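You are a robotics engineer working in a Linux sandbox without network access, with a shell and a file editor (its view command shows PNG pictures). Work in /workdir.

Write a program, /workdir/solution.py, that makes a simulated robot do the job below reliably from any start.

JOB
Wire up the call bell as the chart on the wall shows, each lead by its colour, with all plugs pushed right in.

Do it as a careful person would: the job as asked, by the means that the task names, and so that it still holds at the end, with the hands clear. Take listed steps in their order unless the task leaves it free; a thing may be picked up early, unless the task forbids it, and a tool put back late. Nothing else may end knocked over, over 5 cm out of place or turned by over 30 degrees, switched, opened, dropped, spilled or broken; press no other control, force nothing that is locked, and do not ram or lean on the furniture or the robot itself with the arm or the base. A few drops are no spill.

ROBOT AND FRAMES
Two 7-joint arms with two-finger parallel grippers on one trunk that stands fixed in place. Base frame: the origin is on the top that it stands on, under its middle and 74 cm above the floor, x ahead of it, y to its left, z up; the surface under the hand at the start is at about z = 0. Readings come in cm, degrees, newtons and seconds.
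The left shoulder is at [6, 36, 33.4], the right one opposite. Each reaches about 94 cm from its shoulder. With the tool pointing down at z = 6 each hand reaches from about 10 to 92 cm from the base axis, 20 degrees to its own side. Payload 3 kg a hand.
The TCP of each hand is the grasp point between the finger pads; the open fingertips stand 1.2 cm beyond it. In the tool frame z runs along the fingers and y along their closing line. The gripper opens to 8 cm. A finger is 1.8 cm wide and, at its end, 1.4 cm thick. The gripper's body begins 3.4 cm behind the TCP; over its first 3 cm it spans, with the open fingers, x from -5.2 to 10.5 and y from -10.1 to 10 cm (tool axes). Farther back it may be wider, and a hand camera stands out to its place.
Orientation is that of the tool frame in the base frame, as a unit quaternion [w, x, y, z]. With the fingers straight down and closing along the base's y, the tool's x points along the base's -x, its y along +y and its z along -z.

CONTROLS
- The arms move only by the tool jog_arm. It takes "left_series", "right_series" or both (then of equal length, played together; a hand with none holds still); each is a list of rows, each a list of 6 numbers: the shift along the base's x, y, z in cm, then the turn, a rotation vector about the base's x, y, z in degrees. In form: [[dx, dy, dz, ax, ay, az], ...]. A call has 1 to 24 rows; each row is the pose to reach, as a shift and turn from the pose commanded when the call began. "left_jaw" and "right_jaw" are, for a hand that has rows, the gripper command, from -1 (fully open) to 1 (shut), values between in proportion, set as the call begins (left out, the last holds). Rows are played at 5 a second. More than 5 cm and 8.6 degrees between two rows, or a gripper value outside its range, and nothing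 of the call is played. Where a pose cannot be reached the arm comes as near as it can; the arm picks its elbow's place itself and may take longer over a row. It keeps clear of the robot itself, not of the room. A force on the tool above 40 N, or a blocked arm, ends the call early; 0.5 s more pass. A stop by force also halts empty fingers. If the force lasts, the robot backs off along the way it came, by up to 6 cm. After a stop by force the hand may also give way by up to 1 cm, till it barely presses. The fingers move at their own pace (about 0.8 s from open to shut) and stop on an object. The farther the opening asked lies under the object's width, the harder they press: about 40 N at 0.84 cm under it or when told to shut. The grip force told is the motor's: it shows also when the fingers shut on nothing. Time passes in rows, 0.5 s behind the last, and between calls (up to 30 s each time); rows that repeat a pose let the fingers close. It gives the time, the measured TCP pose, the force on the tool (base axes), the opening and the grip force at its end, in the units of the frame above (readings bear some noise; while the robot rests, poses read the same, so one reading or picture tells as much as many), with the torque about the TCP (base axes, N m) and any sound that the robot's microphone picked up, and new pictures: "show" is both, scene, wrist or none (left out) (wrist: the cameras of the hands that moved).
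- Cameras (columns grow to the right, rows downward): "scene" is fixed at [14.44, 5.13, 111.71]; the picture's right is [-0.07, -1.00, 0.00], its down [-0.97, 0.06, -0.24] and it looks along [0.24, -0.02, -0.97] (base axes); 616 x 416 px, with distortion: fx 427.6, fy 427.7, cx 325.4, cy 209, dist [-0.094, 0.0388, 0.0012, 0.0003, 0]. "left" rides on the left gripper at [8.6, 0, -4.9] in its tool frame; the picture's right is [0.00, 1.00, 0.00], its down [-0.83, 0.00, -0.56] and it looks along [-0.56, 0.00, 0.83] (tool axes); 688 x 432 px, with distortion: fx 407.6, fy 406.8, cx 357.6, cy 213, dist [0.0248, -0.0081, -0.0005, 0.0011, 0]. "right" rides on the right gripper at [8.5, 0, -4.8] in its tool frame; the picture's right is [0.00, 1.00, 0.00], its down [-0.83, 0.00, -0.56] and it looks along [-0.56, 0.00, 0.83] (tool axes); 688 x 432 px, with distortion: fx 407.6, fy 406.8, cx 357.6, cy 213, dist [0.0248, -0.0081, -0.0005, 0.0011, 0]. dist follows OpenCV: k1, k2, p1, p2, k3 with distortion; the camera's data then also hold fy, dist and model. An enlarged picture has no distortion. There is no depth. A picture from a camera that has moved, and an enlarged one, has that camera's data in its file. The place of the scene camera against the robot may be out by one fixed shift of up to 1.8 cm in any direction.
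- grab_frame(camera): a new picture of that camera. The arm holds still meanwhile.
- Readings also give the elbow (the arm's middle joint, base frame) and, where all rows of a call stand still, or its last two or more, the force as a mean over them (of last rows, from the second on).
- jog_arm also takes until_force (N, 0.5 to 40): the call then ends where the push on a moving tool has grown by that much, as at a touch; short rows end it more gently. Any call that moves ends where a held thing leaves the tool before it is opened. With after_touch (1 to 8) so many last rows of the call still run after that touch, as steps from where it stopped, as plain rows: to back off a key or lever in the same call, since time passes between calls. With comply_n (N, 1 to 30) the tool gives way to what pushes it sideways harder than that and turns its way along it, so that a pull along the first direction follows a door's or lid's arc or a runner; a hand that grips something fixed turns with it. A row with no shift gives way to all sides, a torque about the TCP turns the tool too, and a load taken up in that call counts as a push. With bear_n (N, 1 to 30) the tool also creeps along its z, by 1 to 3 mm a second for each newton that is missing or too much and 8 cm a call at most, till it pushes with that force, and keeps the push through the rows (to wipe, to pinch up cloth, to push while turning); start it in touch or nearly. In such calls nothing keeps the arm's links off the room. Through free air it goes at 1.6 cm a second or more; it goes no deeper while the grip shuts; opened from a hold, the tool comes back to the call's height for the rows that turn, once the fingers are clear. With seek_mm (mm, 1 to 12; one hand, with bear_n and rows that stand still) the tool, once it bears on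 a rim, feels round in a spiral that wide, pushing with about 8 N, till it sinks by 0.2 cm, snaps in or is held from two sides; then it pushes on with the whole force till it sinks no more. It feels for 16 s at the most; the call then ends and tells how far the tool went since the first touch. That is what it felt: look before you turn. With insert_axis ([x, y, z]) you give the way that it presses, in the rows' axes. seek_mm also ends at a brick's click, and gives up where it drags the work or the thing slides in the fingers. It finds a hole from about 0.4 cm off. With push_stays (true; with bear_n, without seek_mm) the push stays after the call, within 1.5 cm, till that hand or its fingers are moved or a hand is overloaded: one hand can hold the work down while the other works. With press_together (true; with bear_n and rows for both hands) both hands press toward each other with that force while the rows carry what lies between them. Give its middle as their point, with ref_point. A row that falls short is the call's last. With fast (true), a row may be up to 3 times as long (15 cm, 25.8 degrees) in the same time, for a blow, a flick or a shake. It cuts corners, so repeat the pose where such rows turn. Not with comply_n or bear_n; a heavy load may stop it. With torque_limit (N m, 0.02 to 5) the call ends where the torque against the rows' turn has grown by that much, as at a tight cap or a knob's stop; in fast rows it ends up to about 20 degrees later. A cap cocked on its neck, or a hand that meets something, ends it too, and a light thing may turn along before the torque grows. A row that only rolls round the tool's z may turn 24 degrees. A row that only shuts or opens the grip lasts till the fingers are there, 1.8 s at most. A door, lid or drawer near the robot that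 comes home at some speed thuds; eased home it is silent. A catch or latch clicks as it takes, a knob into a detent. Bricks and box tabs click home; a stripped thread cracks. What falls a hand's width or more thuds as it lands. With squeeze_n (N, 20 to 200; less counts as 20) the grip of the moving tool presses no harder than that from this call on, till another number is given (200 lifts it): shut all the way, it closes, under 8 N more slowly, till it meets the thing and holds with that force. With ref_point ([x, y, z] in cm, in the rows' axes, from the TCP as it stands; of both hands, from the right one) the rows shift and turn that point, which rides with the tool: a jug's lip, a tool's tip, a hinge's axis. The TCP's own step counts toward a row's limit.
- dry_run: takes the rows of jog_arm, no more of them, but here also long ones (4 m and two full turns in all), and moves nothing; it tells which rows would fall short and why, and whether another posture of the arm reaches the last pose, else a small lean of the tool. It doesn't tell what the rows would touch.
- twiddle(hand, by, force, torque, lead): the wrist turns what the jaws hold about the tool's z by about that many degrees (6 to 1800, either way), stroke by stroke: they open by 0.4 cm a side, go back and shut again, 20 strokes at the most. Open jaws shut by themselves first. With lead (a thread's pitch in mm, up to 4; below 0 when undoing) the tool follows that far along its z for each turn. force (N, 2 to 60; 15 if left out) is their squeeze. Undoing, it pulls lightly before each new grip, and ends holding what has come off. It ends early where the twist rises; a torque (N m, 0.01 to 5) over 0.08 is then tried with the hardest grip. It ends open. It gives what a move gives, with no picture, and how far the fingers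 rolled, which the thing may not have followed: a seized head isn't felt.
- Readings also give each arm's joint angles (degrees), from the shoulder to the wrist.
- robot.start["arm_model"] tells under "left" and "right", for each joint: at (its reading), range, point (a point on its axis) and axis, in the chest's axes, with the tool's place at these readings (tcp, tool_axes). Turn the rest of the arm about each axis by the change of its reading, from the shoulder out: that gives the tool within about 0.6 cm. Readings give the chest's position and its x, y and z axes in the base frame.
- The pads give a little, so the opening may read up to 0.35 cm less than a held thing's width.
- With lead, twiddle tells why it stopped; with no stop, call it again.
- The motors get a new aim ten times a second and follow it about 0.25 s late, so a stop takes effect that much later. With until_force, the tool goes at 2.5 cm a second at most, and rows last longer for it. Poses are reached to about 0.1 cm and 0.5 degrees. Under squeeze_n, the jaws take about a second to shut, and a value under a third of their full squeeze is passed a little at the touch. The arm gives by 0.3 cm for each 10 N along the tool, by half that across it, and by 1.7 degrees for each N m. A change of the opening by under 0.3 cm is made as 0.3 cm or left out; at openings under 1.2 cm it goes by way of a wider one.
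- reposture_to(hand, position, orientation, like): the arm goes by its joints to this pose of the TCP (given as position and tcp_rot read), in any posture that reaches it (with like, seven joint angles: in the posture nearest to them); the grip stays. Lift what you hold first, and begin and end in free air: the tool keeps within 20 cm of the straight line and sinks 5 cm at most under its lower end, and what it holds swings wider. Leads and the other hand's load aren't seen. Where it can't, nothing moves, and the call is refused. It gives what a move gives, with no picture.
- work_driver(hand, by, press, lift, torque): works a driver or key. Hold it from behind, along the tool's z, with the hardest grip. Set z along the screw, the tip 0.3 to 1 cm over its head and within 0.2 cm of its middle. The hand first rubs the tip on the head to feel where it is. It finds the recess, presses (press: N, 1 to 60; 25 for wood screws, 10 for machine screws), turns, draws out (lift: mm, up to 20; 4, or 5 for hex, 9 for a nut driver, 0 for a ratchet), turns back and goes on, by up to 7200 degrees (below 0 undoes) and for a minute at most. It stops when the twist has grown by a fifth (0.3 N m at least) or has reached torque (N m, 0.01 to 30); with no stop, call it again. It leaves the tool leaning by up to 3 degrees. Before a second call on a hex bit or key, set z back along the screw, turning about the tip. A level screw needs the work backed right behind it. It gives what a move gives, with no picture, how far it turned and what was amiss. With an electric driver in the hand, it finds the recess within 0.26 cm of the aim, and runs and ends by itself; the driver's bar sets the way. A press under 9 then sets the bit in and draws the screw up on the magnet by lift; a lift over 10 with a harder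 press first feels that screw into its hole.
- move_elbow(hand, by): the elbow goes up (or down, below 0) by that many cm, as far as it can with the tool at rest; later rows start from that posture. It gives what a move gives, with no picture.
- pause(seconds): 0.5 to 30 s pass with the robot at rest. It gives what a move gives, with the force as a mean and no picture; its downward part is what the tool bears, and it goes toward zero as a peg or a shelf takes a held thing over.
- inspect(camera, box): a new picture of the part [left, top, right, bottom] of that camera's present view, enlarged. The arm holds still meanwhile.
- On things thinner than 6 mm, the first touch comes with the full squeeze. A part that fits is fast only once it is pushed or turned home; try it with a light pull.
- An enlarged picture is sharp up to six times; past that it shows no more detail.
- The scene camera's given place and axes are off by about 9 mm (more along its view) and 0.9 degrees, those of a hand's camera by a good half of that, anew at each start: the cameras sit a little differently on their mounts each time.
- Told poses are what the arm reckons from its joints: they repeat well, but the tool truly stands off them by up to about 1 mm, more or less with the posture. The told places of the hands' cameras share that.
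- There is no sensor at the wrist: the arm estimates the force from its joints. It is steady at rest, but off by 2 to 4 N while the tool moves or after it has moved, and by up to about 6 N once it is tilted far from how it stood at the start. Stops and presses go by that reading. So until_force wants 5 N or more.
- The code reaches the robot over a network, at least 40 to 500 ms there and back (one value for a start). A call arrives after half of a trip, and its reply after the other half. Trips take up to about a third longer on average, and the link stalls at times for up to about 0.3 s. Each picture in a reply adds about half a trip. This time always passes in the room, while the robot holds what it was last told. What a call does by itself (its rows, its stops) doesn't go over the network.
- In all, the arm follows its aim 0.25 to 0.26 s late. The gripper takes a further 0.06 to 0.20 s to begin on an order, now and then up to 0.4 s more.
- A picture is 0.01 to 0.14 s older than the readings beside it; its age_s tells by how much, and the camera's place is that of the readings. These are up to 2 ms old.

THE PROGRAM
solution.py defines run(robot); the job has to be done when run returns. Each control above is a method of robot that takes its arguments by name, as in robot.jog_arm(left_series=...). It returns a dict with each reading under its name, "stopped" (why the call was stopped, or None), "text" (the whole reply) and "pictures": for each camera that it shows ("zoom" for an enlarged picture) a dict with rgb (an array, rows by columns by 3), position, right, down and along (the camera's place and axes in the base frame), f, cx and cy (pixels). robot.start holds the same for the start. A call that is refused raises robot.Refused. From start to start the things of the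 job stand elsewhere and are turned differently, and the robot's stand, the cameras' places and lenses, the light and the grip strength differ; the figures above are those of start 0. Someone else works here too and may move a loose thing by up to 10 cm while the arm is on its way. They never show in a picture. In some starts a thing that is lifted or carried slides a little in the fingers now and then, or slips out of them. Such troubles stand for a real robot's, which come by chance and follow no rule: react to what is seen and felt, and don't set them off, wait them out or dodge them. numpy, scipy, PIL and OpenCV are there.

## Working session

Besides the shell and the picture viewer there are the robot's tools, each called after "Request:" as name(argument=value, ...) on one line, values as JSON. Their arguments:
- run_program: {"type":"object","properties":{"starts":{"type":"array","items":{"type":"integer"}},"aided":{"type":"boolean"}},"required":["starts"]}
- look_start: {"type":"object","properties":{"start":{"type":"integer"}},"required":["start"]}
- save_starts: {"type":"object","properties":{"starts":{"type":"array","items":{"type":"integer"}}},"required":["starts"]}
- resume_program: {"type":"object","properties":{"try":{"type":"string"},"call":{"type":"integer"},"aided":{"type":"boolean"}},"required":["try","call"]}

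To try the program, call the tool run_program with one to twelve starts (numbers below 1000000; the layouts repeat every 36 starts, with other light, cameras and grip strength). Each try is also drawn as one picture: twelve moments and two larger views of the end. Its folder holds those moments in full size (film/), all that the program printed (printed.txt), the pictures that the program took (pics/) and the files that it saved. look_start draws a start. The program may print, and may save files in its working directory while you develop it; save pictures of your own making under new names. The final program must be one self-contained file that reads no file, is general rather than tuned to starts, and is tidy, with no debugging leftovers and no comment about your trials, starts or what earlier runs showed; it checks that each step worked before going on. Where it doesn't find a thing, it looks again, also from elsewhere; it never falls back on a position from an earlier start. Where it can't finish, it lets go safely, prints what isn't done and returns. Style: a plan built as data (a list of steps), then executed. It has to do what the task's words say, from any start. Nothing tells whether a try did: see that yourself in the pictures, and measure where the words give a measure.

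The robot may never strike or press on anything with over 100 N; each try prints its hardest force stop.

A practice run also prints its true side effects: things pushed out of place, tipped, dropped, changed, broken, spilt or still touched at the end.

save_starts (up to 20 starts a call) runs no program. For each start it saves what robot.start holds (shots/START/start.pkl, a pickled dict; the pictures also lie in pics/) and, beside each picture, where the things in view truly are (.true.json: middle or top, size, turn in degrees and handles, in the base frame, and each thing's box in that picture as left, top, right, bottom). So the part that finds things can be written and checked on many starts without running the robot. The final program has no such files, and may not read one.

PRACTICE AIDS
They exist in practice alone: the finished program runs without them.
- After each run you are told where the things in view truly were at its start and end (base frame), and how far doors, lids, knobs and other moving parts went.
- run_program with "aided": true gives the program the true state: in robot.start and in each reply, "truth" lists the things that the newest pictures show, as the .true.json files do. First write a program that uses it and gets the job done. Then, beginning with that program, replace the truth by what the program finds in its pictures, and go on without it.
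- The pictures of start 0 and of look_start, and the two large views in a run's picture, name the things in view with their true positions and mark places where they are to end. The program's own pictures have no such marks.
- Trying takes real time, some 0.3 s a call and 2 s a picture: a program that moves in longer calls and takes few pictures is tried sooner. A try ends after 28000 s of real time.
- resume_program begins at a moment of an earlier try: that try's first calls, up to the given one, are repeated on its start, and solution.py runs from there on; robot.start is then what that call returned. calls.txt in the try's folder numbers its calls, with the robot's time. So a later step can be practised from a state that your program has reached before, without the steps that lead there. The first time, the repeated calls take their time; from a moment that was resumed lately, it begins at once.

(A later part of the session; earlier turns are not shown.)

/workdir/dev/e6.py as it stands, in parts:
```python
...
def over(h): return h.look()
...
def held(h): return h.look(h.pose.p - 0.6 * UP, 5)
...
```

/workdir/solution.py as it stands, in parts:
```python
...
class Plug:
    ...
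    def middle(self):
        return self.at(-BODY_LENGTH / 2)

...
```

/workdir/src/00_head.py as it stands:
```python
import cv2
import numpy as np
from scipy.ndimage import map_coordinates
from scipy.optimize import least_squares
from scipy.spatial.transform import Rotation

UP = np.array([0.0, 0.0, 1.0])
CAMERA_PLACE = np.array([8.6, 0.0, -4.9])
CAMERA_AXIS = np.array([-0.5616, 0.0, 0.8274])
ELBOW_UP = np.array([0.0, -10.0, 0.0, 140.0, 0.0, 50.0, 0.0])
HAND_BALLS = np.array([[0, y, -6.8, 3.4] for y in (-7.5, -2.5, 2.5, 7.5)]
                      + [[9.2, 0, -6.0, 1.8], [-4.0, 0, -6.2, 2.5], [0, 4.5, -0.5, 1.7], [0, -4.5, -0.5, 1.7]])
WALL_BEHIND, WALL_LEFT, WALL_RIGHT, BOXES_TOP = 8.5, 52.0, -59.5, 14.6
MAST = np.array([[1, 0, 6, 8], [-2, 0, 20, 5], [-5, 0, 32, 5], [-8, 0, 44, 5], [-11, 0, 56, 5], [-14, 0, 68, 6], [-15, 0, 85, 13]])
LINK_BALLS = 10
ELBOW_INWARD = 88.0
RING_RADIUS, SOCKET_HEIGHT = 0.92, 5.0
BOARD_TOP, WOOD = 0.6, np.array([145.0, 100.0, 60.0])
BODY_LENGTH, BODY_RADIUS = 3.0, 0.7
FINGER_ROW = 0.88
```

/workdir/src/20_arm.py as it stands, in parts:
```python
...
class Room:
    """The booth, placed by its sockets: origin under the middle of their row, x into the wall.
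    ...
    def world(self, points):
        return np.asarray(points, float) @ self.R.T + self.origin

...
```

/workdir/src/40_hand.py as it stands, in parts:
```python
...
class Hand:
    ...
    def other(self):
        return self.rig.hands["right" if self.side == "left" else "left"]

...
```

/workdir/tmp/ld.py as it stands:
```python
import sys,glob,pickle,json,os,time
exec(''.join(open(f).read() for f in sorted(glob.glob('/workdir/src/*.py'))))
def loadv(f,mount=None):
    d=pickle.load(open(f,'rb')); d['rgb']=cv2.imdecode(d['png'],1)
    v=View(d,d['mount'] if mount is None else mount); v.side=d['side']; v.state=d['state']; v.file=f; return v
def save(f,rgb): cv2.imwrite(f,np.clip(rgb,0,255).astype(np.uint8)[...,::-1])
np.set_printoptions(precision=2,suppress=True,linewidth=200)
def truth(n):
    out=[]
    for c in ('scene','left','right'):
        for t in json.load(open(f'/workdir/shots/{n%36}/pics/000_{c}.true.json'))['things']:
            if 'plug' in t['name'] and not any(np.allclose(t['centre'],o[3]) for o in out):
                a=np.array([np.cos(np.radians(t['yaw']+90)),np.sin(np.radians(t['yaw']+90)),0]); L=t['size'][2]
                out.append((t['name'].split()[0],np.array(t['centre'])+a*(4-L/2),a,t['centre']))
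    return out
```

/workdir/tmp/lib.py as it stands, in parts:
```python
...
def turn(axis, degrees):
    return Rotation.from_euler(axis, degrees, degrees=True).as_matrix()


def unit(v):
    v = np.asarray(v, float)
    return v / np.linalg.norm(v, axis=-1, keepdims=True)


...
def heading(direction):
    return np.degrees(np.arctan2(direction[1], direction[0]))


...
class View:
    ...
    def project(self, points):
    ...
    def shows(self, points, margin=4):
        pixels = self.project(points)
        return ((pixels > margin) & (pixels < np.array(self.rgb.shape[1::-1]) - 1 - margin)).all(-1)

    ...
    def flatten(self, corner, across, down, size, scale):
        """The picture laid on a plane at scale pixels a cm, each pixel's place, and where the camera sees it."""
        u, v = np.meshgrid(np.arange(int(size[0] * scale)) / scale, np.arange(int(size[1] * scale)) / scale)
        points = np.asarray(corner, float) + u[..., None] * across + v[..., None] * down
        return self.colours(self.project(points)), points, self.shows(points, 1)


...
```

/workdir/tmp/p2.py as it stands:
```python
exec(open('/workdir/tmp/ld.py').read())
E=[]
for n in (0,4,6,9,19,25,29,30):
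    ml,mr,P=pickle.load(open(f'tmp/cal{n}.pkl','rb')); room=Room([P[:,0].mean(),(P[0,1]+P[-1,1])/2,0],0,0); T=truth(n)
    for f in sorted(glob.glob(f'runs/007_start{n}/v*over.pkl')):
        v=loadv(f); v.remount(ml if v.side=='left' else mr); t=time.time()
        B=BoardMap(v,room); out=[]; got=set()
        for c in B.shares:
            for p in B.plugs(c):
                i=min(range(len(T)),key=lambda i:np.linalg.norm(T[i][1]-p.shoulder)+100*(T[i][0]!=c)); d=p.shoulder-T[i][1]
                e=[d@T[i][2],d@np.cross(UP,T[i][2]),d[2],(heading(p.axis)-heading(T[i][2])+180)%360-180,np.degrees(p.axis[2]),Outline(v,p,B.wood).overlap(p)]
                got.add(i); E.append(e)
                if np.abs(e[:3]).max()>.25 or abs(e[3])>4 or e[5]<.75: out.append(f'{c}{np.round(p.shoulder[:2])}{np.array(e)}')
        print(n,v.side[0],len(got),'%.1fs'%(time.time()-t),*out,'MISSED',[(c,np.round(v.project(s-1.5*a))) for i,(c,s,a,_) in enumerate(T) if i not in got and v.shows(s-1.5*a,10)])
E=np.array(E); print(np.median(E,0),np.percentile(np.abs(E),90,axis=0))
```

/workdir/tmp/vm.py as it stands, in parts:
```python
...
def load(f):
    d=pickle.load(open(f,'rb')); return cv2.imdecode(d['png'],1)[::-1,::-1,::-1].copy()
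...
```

View /workdir/tmp/m.png

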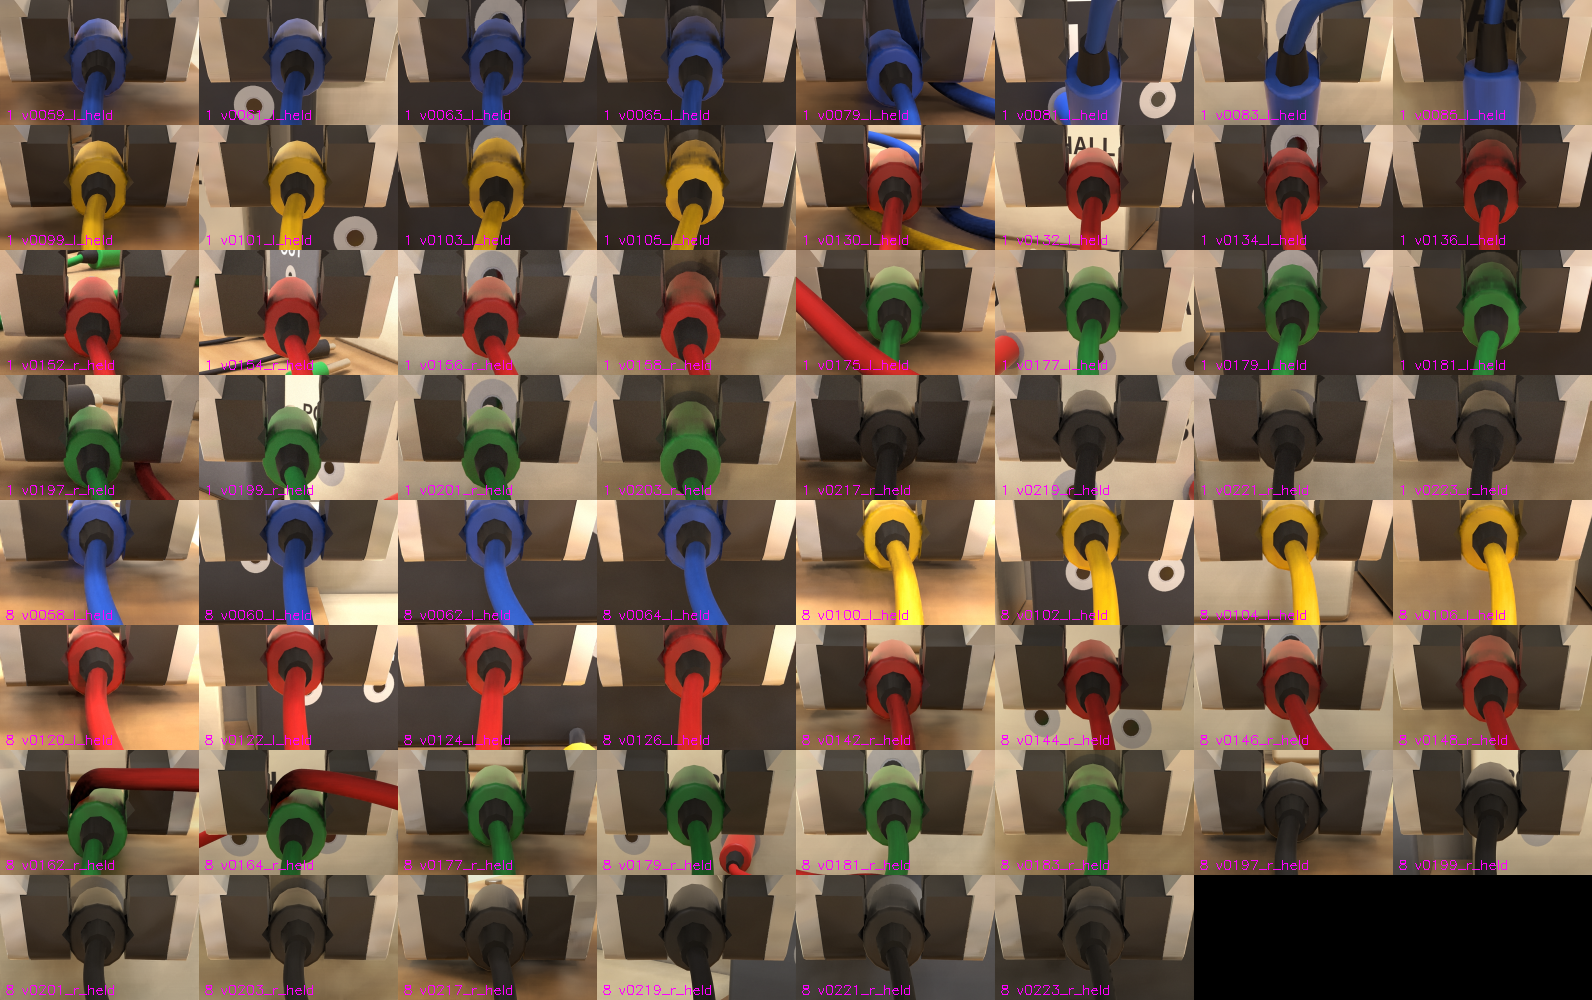

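```bash
cd /workdir; cat > src/60_plugs.py <<'EOF'


# ---------------------------------------------------------------- plugs

def ramp(value, zero, one):
    return np.clip((value - zero) / (one - zero), 0, 1)


def colour_shares(rgb, wood):
    """For each lead colour, how much each pixel is of it (0 to 1). wood is how the board looks in that light."""
    balanced = rgb * (WOOD / wood) + 1.0
    r, g, b = np.moveaxis(balanced / balanced.sum(-1, keepdims=True), -1, 0)
    shares = {"red": ramp(r - g, 0.24, 0.44),
              "green": ramp(g - np.maximum(r, b), -0.04, 0.18),
              "blue": ramp(b - np.maximum(r, g), -0.06, 0.14),
              "yellow": ramp(g - b, 0.18, 0.29) * ramp(r - g, -0.02, 0.04)}
    light = balanced[..., 0] / WOOD[0]
    dark = np.maximum(ramp(light, 0.58, 0.36), ramp(light, 0.8, 0.5) * ramp(r - b, 0.24, 0.14))
    shares["black"] = dark * ramp(np.max(list(shares.values()), axis=0), 0.5, 0.1)
    return shares


class Plug:
    """A plug by its shoulder (where the pin leaves the body) and the way its pin points."""

    def __init__(self, colour, shoulder, axis):
        self.colour, self.shoulder, self.axis = colour, np.array(shoulder, float), unit(axis)
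        self.side = unit(np.cross(UP, self.axis))
        self.top = np.cross(self.axis, self.side)
        self.frame = np.array([self.axis, self.side, self.top]).T
        self.middle = self.at(-BODY_LENGTH / 2)
        self.pin = PIN_LENGTH[colour]

    def at(self, along):
        return self.shoulder + np.multiply.outer(along, self.axis)

    def local(self, points):
        return (points - self.shoulder) @ self.frame

    def varied(self, change):
        """Shifted along, across and up (cm), then swung sideways and upward (degrees) about its middle."""
        axis = unit(self.frame @ np.r_[1.0, np.tan(np.radians(change[3:]))])
        return Plug(self.colour, self.middle + self.frame @ change[:3] + axis * BODY_LENGTH / 2, axis)

    def hoop(self, along, radius):
        angles = np.linspace(0, 2 * np.pi, 20, endpoint=False)
        return self.at(along) + radius * (np.outer(np.cos(angles), self.side) + np.outer(np.sin(angles), self.top))


def outside(points, corners):
    """How far each of points lies outside the convex outline of corners, in the plane."""
    rim = corners[cv2.convexHull(corners.astype(np.float32), returnPoints=False)[:, 0]]
    normals = unit((np.roll(rim, -1, 0) - rim)[:, ::-1] * [1, -1])
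    return (points @ normals.T - (rim * normals).sum(1)).max(1)


class BoardMap:
    """A picture laid flat on a level plane before the boxes: where each colour is seen."""

    SCALE = 10

    def __init__(self, view, room, height=BOARD_TOP + BODY_RADIUS):
        self.view, self.room, self.height, self.corner = view, room, height, room.world([-0.7, 48, height])
        rgb, self.points, self.seen = view.flatten(self.corner, -room.left, -room.inward, (96, 46), self.SCALE)
        self.seen &= view.project(self.points)[..., 1] < FINGER_ROW * view.rgb.shape[0]
        warm = rgb[self.seen & (rgb[..., 0] > 1.9 * rgb[..., 2])]
        wood = np.median(warm, axis=0) if len(warm) > 500 else WOOD
        light = cv2.medianBlur(np.where(self.seen, rgb[..., 0], wood[0]).astype(np.uint8), 5 * self.SCALE + 1) / wood[0]
        shares = colour_shares(rgb, wood * np.clip(light, 0.5, 1.3)[..., None])
        self.shares = {colour: (share * self.seen).astype(np.float32) for colour, share in shares.items()}

    def drop(self, points):
        """Where the camera sees points on the plane."""
        eye = self.view.eye
        return eye + (points - eye) * ((self.height - eye[2]) / (points[..., 2:] - eye[2]))

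    def sample(self, layer, points):
        offset = (self.corner - self.drop(points)) * self.SCALE
        return map_coordinates(layer, [offset @ self.room.inward, offset @ self.room.left], np.float32, order=1)

    def beyond(self, spots, plug, start, end, radius):
        """How far spots on the plane lie outside the outline of the plug's round part from start to end."""
        return outside(spots, self.drop(np.vstack([plug.hoop(start, radius), plug.hoop(end, radius)]))[:, :2])

    def plugs(self, colour):
        """The loose plugs of a colour that the picture shows."""
        bodies = (cv2.GaussianBlur(self.shares[colour], (0, 0), 0.45 * self.SCALE) > 0.55).astype(np.uint8)
        _, _, stats, middles = cv2.connectedComponentsWithStats(bodies)
        found = []
        for area, (column, row) in zip(stats[1:, cv2.CC_STAT_AREA] / self.SCALE ** 2, middles[1:].astype(int)):
            if 0.25 < area < 16:
                plug, fit = fit_plug(self.guess(colour, self.points[row, column]), [self])
                if fit > 0.6 and all(np.linalg.norm(plug.middle - other.middle) > 1 for other in found):
                    found.append(self.pointed(plug))
        return found

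    def guess(self, colour, middle):
        """The best of all headings for a body near middle."""
        along, across = np.meshgrid(np.linspace(-1.4, 1.4, 8), [-1.2, -0.45, 0, 0.45, 1.2])
        weights = np.where(np.abs(across) < 1, 1.0, -1.0)
        axes = np.array([turn("z", yaw)[:, 0] for yaw in range(0, 180, 6)])
        points = middle + along[..., None, None] * axes + across[..., None, None] * np.cross(UP, axes)
        axis = axes[np.argmax((self.sample(self.shares[colour], points) * weights[..., None]).sum((0, 1)))]
        return self.pointed(Plug(colour, middle + axis * BODY_LENGTH / 2, axis))

    def pointed(self, plug):
        """The plug, turned end for end if its cable is found at the wrong end."""
        def cable(axis):
            ways = np.array([turn("z", bend) @ axis for bend in range(-30, 31, 5)])
            points = plug.middle - 2.0 * axis - np.linspace(1.0, 2.4, 8)[:, None, None] * ways
            return self.sample(self.shares[plug.colour], points).mean(0).max()

        if cable(plug.axis) + 0.15 * plug.axis @ self.room.inward >= cable(-plug.axis):
            return plug
        return Plug(plug.colour, plug.at(-BODY_LENGTH), -plug.axis)


class Outline:
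    """The spots around a plug's body in one map, to hold a guess of its pose against."""

    def __init__(self, board, plug):
        self.board = board
        near = board.seen & (np.abs(board.points[..., :2] - plug.middle[:2]).max(-1) < 5)
        spots, shares = board.points[near][:, :2], {colour: share[near] for colour, share in board.shares.items()}
        foreign = np.max([share for colour, share in shares.items() if colour not in (plug.colour, "black")], axis=0)
        body = board.beyond(spots, plug, 0, -BODY_LENGTH, BODY_RADIUS)
        use = (body < 0.6) & (foreign < 0.3) & (board.beyond(spots, plug, -BODY_LENGTH, -BODY_LENGTH - 2.5, 0.45) > 0)
        if plug.colour == "black":
            use &= (board.beyond(spots, plug, 0, plug.pin + 0.3, 0.45) > 0) | (body < -0.3)
        self.spots, self.share = spots[use], shares[plug.colour][use]
        self.shown = (body[use] < 0).sum() > 1.5 * board.SCALE ** 2

    def cover(self, plug, swell=0.0):
        return 0.5 - 0.5 * np.tanh((self.board.beyond(self.spots, plug, 0, -BODY_LENGTH, BODY_RADIUS) - swell) / 0.08)

    def overlap(self, plug):
        cover = self.cover(plug)
        return np.minimum(cover, self.share).sum() / (np.maximum(cover, self.share).sum() + 1e-6)


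def fit_plug(plug, boards):
    """The pose of a lying plug that fits its outline in the maps best, and how well it fits (0 to 1)."""
    for _ in range(2):
        outlines = [outline for outline in (Outline(board, plug) for board in boards) if outline.shown]
        if not outlines:
            return plug, 0.0

        def misses(change):
            guess = plug.varied(change[:5])
            lying = np.array([guess.middle[2] - BOARD_TOP - BODY_RADIUS, 4 * guess.axis[2]])
            return np.concatenate([outline.cover(guess, swell) - outline.share for outline, swell in zip(outlines, change[5:])]
                                  + [lying * (30 if len(outlines) == 1 else 6), 7 * change[5:]])

        scales = [1, 1, 1, 30, 30] + [1] * len(outlines)
        plug = plug.varied(least_squares(misses, np.zeros(len(scales)), x_scale=scales, ftol=1e-3, max_nfev=20).x[:5])
    return plug, np.mean([outline.overlap(plug) for outline in outlines])
EOF
python - <<'EOF'
s=open('/workdir/src/00_head.py').read()
s=s.replace("FINGER_ROW = 0.88","""FINGER_ROW = 0.88
PIN_LENGTH = {"black": 1.0, "red": 3.0, "green": 3.0, "blue": 3.0, "yellow": 3.0}""")
open('/workdir/src/00_head.py','w').write(s)
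EOF
sed -i 's/Outline(v,p,B.wood)/Outline(B,p)/' tmp/p2.py; python tmp/p2.py | cut -c1-200
cat >> tmp/ld.py <<'EOF'
def roomof(f):
    d=pickle.load(open(f,'rb')); return Room(d['room'][0],d['room'][1],0)
def vtruth(v):
    out=[]
    for t in v.state.get('truth',[]):
        if 'plug' in t['name']:
            a=turn('z',t['yaw']+90)[:,0]; out.append((t['name'].split()[0],np.array(t['centre'])+a*(4-t['size'][2]/2),a,t['tilt']))
    return out
def err(p,T):
    c,s,a,tilt=min(T,key=lambda t:np.linalg.norm(t[1]-p.shoulder)+100*(t[0]!=p.colour)); d=p.shoulder-s
    return np.array([d@a,d@np.cross(UP,a),d[2],(heading(p.axis)-heading(a)+180)%360-180,np.degrees(p.axis[2]),tilt-90])
EOF
cat > tmp/p4.py <<'EOF'
exec(open('/workdir/tmp/ld.py').read())
for d in ('runs/009_start1','runs/009_start8'):
    O=sorted(glob.glob(d+'/v*over.pkl'))
    for f in sorted(glob.glob(d+'/v*near.pkl')):
        o=[k for k in O if k<f][-1]; room=roomof(f); v=loadv(f); A=BoardMap(loadv(o),room); B=BoardMap(v,room); T=vtruth(v)
        c,s,a,_=min(T,key=lambda t:np.linalg.norm(t[1][:2]-v.state[v.side+'_position'][:2]-2.65*t[2][:2])+9*(t[1][2]>4))
        p=min(A.plugs(c),key=lambda p:np.linalg.norm(p.shoulder-s)); p2,fit=fit_plug(p,[A,B]); p3,f3=fit_plug(p,[B])
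        print(f[-20:-4],c,err(p,T)[:4],err(p2,T),'%.2f'%fit,err(p3,T)[:4],'%.2f'%f3)
EOF
python tmp/p4.py
```

```text
0 l 8 1.0s MISSED []
0 r 7 0.9s MISSED []
4 l 7 0.8s MISSED []
4 r 8 0.9s MISSED []
6 l 8 0.9s MISSED []
6 r 8 0.9s MISSED []
9 l 8 0.9s MISSED []
9 r 6 0.8s black[44. 22.][-0.04 -6.86 -0.    0.45 -0.01  0.88] MISSED []
19 l 6 0.7s MISSED []
19 r 9 1.1s MISSED []
25 l 3 0.9s blue[ 38. -22.][  3.35 -22.72  -0.    10.65  -0.04   0.93] blue[ 37. -15.][  2.08 -16.06  -0.    10.86  -0.03   0.92] yellow[ 34. -10.][ -0.96 -10.58  -0.     4.73  -0.01   0.92] yellow[34
25 r 6 1.0s yellow[34. -9.][ -1.05 -10.35  -0.     4.83  -0.01   0.9 ] yellow[34. -3.][-1.55 -3.76 -0.    4.64 -0.04  0.9 ] MISSED []
29 l 6 0.8s MISSED []
29 r 7 0.8s MISSED []
30 l 9 1.0s MISSED []
30 r 9 1.1s MISSED []
[-0.01  0.01 -0.    0.04 -0.03  0.93] [0.11 0.15 0.   1.32 0.07 0.94]Traceback (most recent call last):
  File "/workdir/tmp/p4.py", line 6, in <module>
    c,s,a,_=min(T,key=lambda t:np.linalg.norm(t[1][:2]-v.state[v.side+'_position'][:2]-2.65*t[2][:2])+9*(t[1][2]>4))
            ~~~^^^^^^^^^^^^^^^^^^^^^^^^^^^^^^^^^^^^^^^^^^^^^^^^^^^^^^^^^^^^^^^^^^^^^^^^^^^^^^^^^^^^^^^^^^^^^^^^^^^^^
  File "/workdir/tmp/p4.py", line 6, in <lambda>
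    c,s,a,_=min(T,key=lambda t:np.linalg.norm(t[1][:2]-v.state[v.side+'_position'][:2]-2.65*t[2][:2])+9*(t[1][2]>4))
                                                       ~~~~~~~^^^^^^^^^^^^^^^^^^^^
KeyError: 'left_position'
```

```bash
cd /workdir; python - <<'EOF'
import pickle,glob
for f in (sorted(glob.glob('runs/009_start1/v*near.pkl'))[0],sorted(glob.glob('runs/009_start1/v*held.pkl'))[0]):
    d=pickle.load(open(f,'rb')); print(list(d['state']), d['state']['text'][:400]); print({k:v for k,v in d.items() if k not in('png','state')})
EOF
sed -i "s/np.linalg.norm(t\[1\]\[:2\]-v.state\[v.side+'_position'\]\[:2\]-2.65\*t\[2\]\[:2\])/np.linalg.norm(t[1][:2]-v.eye[:2]-12.5*t[2][:2])/" tmp/p4.py; python tmp/p4.py
```

```text
['stopped', 'text', 'taken', 'truth'] taken
{'position': array([ 31.87, -27.04,   7.74]), 'right': array([ 0.0241,  0.9997, -0.0018]), 'down': array([ 0.5432, -0.0117,  0.8395]), 'along': array([ 0.8392, -0.0213, -0.5433]), 'f': 407.6, 'cx': 357.6, 'cy': 213.0, 'fy': 406.8, 'dist': array([ 0.0248, -0.0081, -0.0005,  0.0011,  0.    ]), 'model': 'radial', 'age_s': 0.028, 'side': 'left', 'mount': array([-0.0580286 ,  0.09492282, -0.18496723,  0.28164059, -0.06330553,
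       -0.15521246]), 'room': (array([50.50940051,  2.55112004,  0.        ]), np.float64(-0.1336825863104707))}
['stopped', 'text', '3.40 times; it has an f, cx and cy of its own', 'truth'] 3.40 times; it has an f, cx and cy of its own
{'position': array([ 31.77, -26.99,   3.39]), 'right': array([ 0.0246,  0.9997, -0.0017]), 'down': array([ 0.5428, -0.0118,  0.8398]), 'along': array([ 0.8395, -0.0215, -0.5429]), 'f': 1384.6, 'cx': 348.0, 'cy': -310.3, 'age_s': 0.025, 'side': 'left', 'mount': array([-0.0580286 ,  0.09492282, -0.18496723,  0.28164059, -0.06330553,
       -0.15521246]), 'room': (array([50.50940051,  2.55112004,  0.        ]), np.float64(-0.1336825863104707))}
rt1/v0056_l_near blue [ 0.13  0.02 -0.    0.39] [ 0.03  0.04  0.14  0.43 -0.11  0.  ] 0.91 [0.3  0.05 0.   0.33] 0.92
rt1/v0076_l_near blue [ 0.11 -0.03 -0.   -0.06] [ 0.08 -0.02  0.09  0.05  0.67  0.  ] 0.86 [ 0.28 -0.    0.01  0.01] 0.91
rt1/v0096_l_near yellow [ 0.18  0.01 -0.   -0.17] [ 0.15 -0.02  0.06 -0.66  0.49  0.  ] 0.91 [ 0.26 -0.04  0.01 -0.88] 0.91
rt1/v0116_l_near yellow [ 0.19 -0.09 -0.    0.72] [ 0.11 -0.07  0.07 -0.15 -0.54  0.  ] 0.88 [ 0.22 -0.07  0.01 -0.61] 0.87
rt1/v0127_l_near red [ 0.12  0.01 -0.   -0.98] [ 0.09  0.03  0.1  -0.94  0.71  0.  ] 0.93 [ 0.31  0.01  0.   -0.74] 0.93
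rt1/v0149_r_near red [ 0.08  0.01 -0.    0.22] [ 0.02  0.1   0.12  0.09 -0.53  0.  ] 0.92 [0.23 0.1  0.   0.21] 0.92
rt1/v0172_l_near green [ 0.16 -0.   -0.    0.14] [ 0.09  0.    0.11  0.2  -0.09  0.  ] 0.92 [ 0.32 -0.    0.    0.35] 0.92
rt1/v0194_r_near green [ 0.12 -0.06 -0.    0.11] [ 0.03  0.03  0.12  0.16 -0.6   0.  ] 0.93 [0.24 0.03 0.   0.27] 0.92
rt1/v0214_r_near black [ 0.19  0.11  0.   -0.02] [ 0.34  0.17 -0.23  0.38 -0.77  0.  ] 0.80 [ 0.06  0.21 -0.    0.77] 0.72
rt1/v0234_r_near black [0.02 0.12 0.   1.45] [ 0.08  0.17 -0.04  1.72  0.44  0.  ] 0.77 [ 0.01  0.2  -0.    1.54] 0.73
rt1/v0242_r_near black [-0.04  0.14  0.    0.98] [ 0.04  0.18 -0.01  1.17  1.32  0.  ] 0.79 [-0.08  0.2   0.    1.27] 0.75
rt1/v0250_r_near black [0.02 0.13 0.   0.85] [0.07 0.16 0.   1.34 0.61 0.  ] 0.78 [0.07 0.19 0.   1.7 ] 0.75
rt8/v0055_l_near blue [-0.   -0.01 -0.   -0.64] [ 0.04 -0.01 -0.06 -0.57 -0.26  0.  ] 0.90 [-0.07  0.   -0.   -0.51] 0.88
rt8/v0075_l_near blue [ 0.06  0.07 -0.    0.27] [ 0.11  0.06 -0.06 -0.13  0.08  0.  ] 0.91 [-0.02  0.06  0.   -0.41] 0.90
rt8/v0086_l_near yellow [-0.07  0.06 -0.    0.91] [-0.09  0.05  0.01  0.27  0.4   0.  ] 0.90 [-0.11  0.05  0.01 -0.04] 0.87
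rt8/v0097_l_near yellow [ 0.02  0.01 -0.   -0.21] [ 0.06 -0.01 -0.05 -0.49 -0.25  0.  ] 0.92 [-0.06 -0.01  0.   -0.56] 0.90
rt8/v0117_l_near red [-0.05  0.06 -0.    0.09] [-0.02  0.06 -0.04 -0.16  0.23  0.  ] 0.90 [-0.09  0.06  0.   -0.32] 0.87
rt8/v0139_r_near red [ 0.03  0.06 -0.    0.27] [ 0.04  0.05 -0.02  0.14 -0.55  0.  ] 0.89 [-0.    0.05 -0.    0.15] 0.85
rt8/v0159_r_near green [ 0.05  0.02 -0.   -0.71] [ 0.12  0.03 -0.1  -0.28 -0.72  0.  ] 0.87 [-0.08  0.04 -0.   -0.17] 0.87
rt8/v0174_r_near green [-0.01  0.06 -0.   -0.25] [ 0.04  0.04 -0.06 -0.29 -0.51  0.  ] 0.92 [-0.08  0.04 -0.   -0.23] 0.89
rt8/v0194_r_near black [-0.    0.02  0.   -0.31] [ 0.03  0.05 -0.02  0.16  1.13  0.  ] 0.82 [-0.13  0.07  0.    0.37] 0.76
rt8/v0214_r_near black [-0.05  0.16 -0.    0.05] [ 0.15  0.04 -0.19  0.08  0.17  0.  ] 0.86 [-0.08  0.04  0.    0.23] 0.83
```

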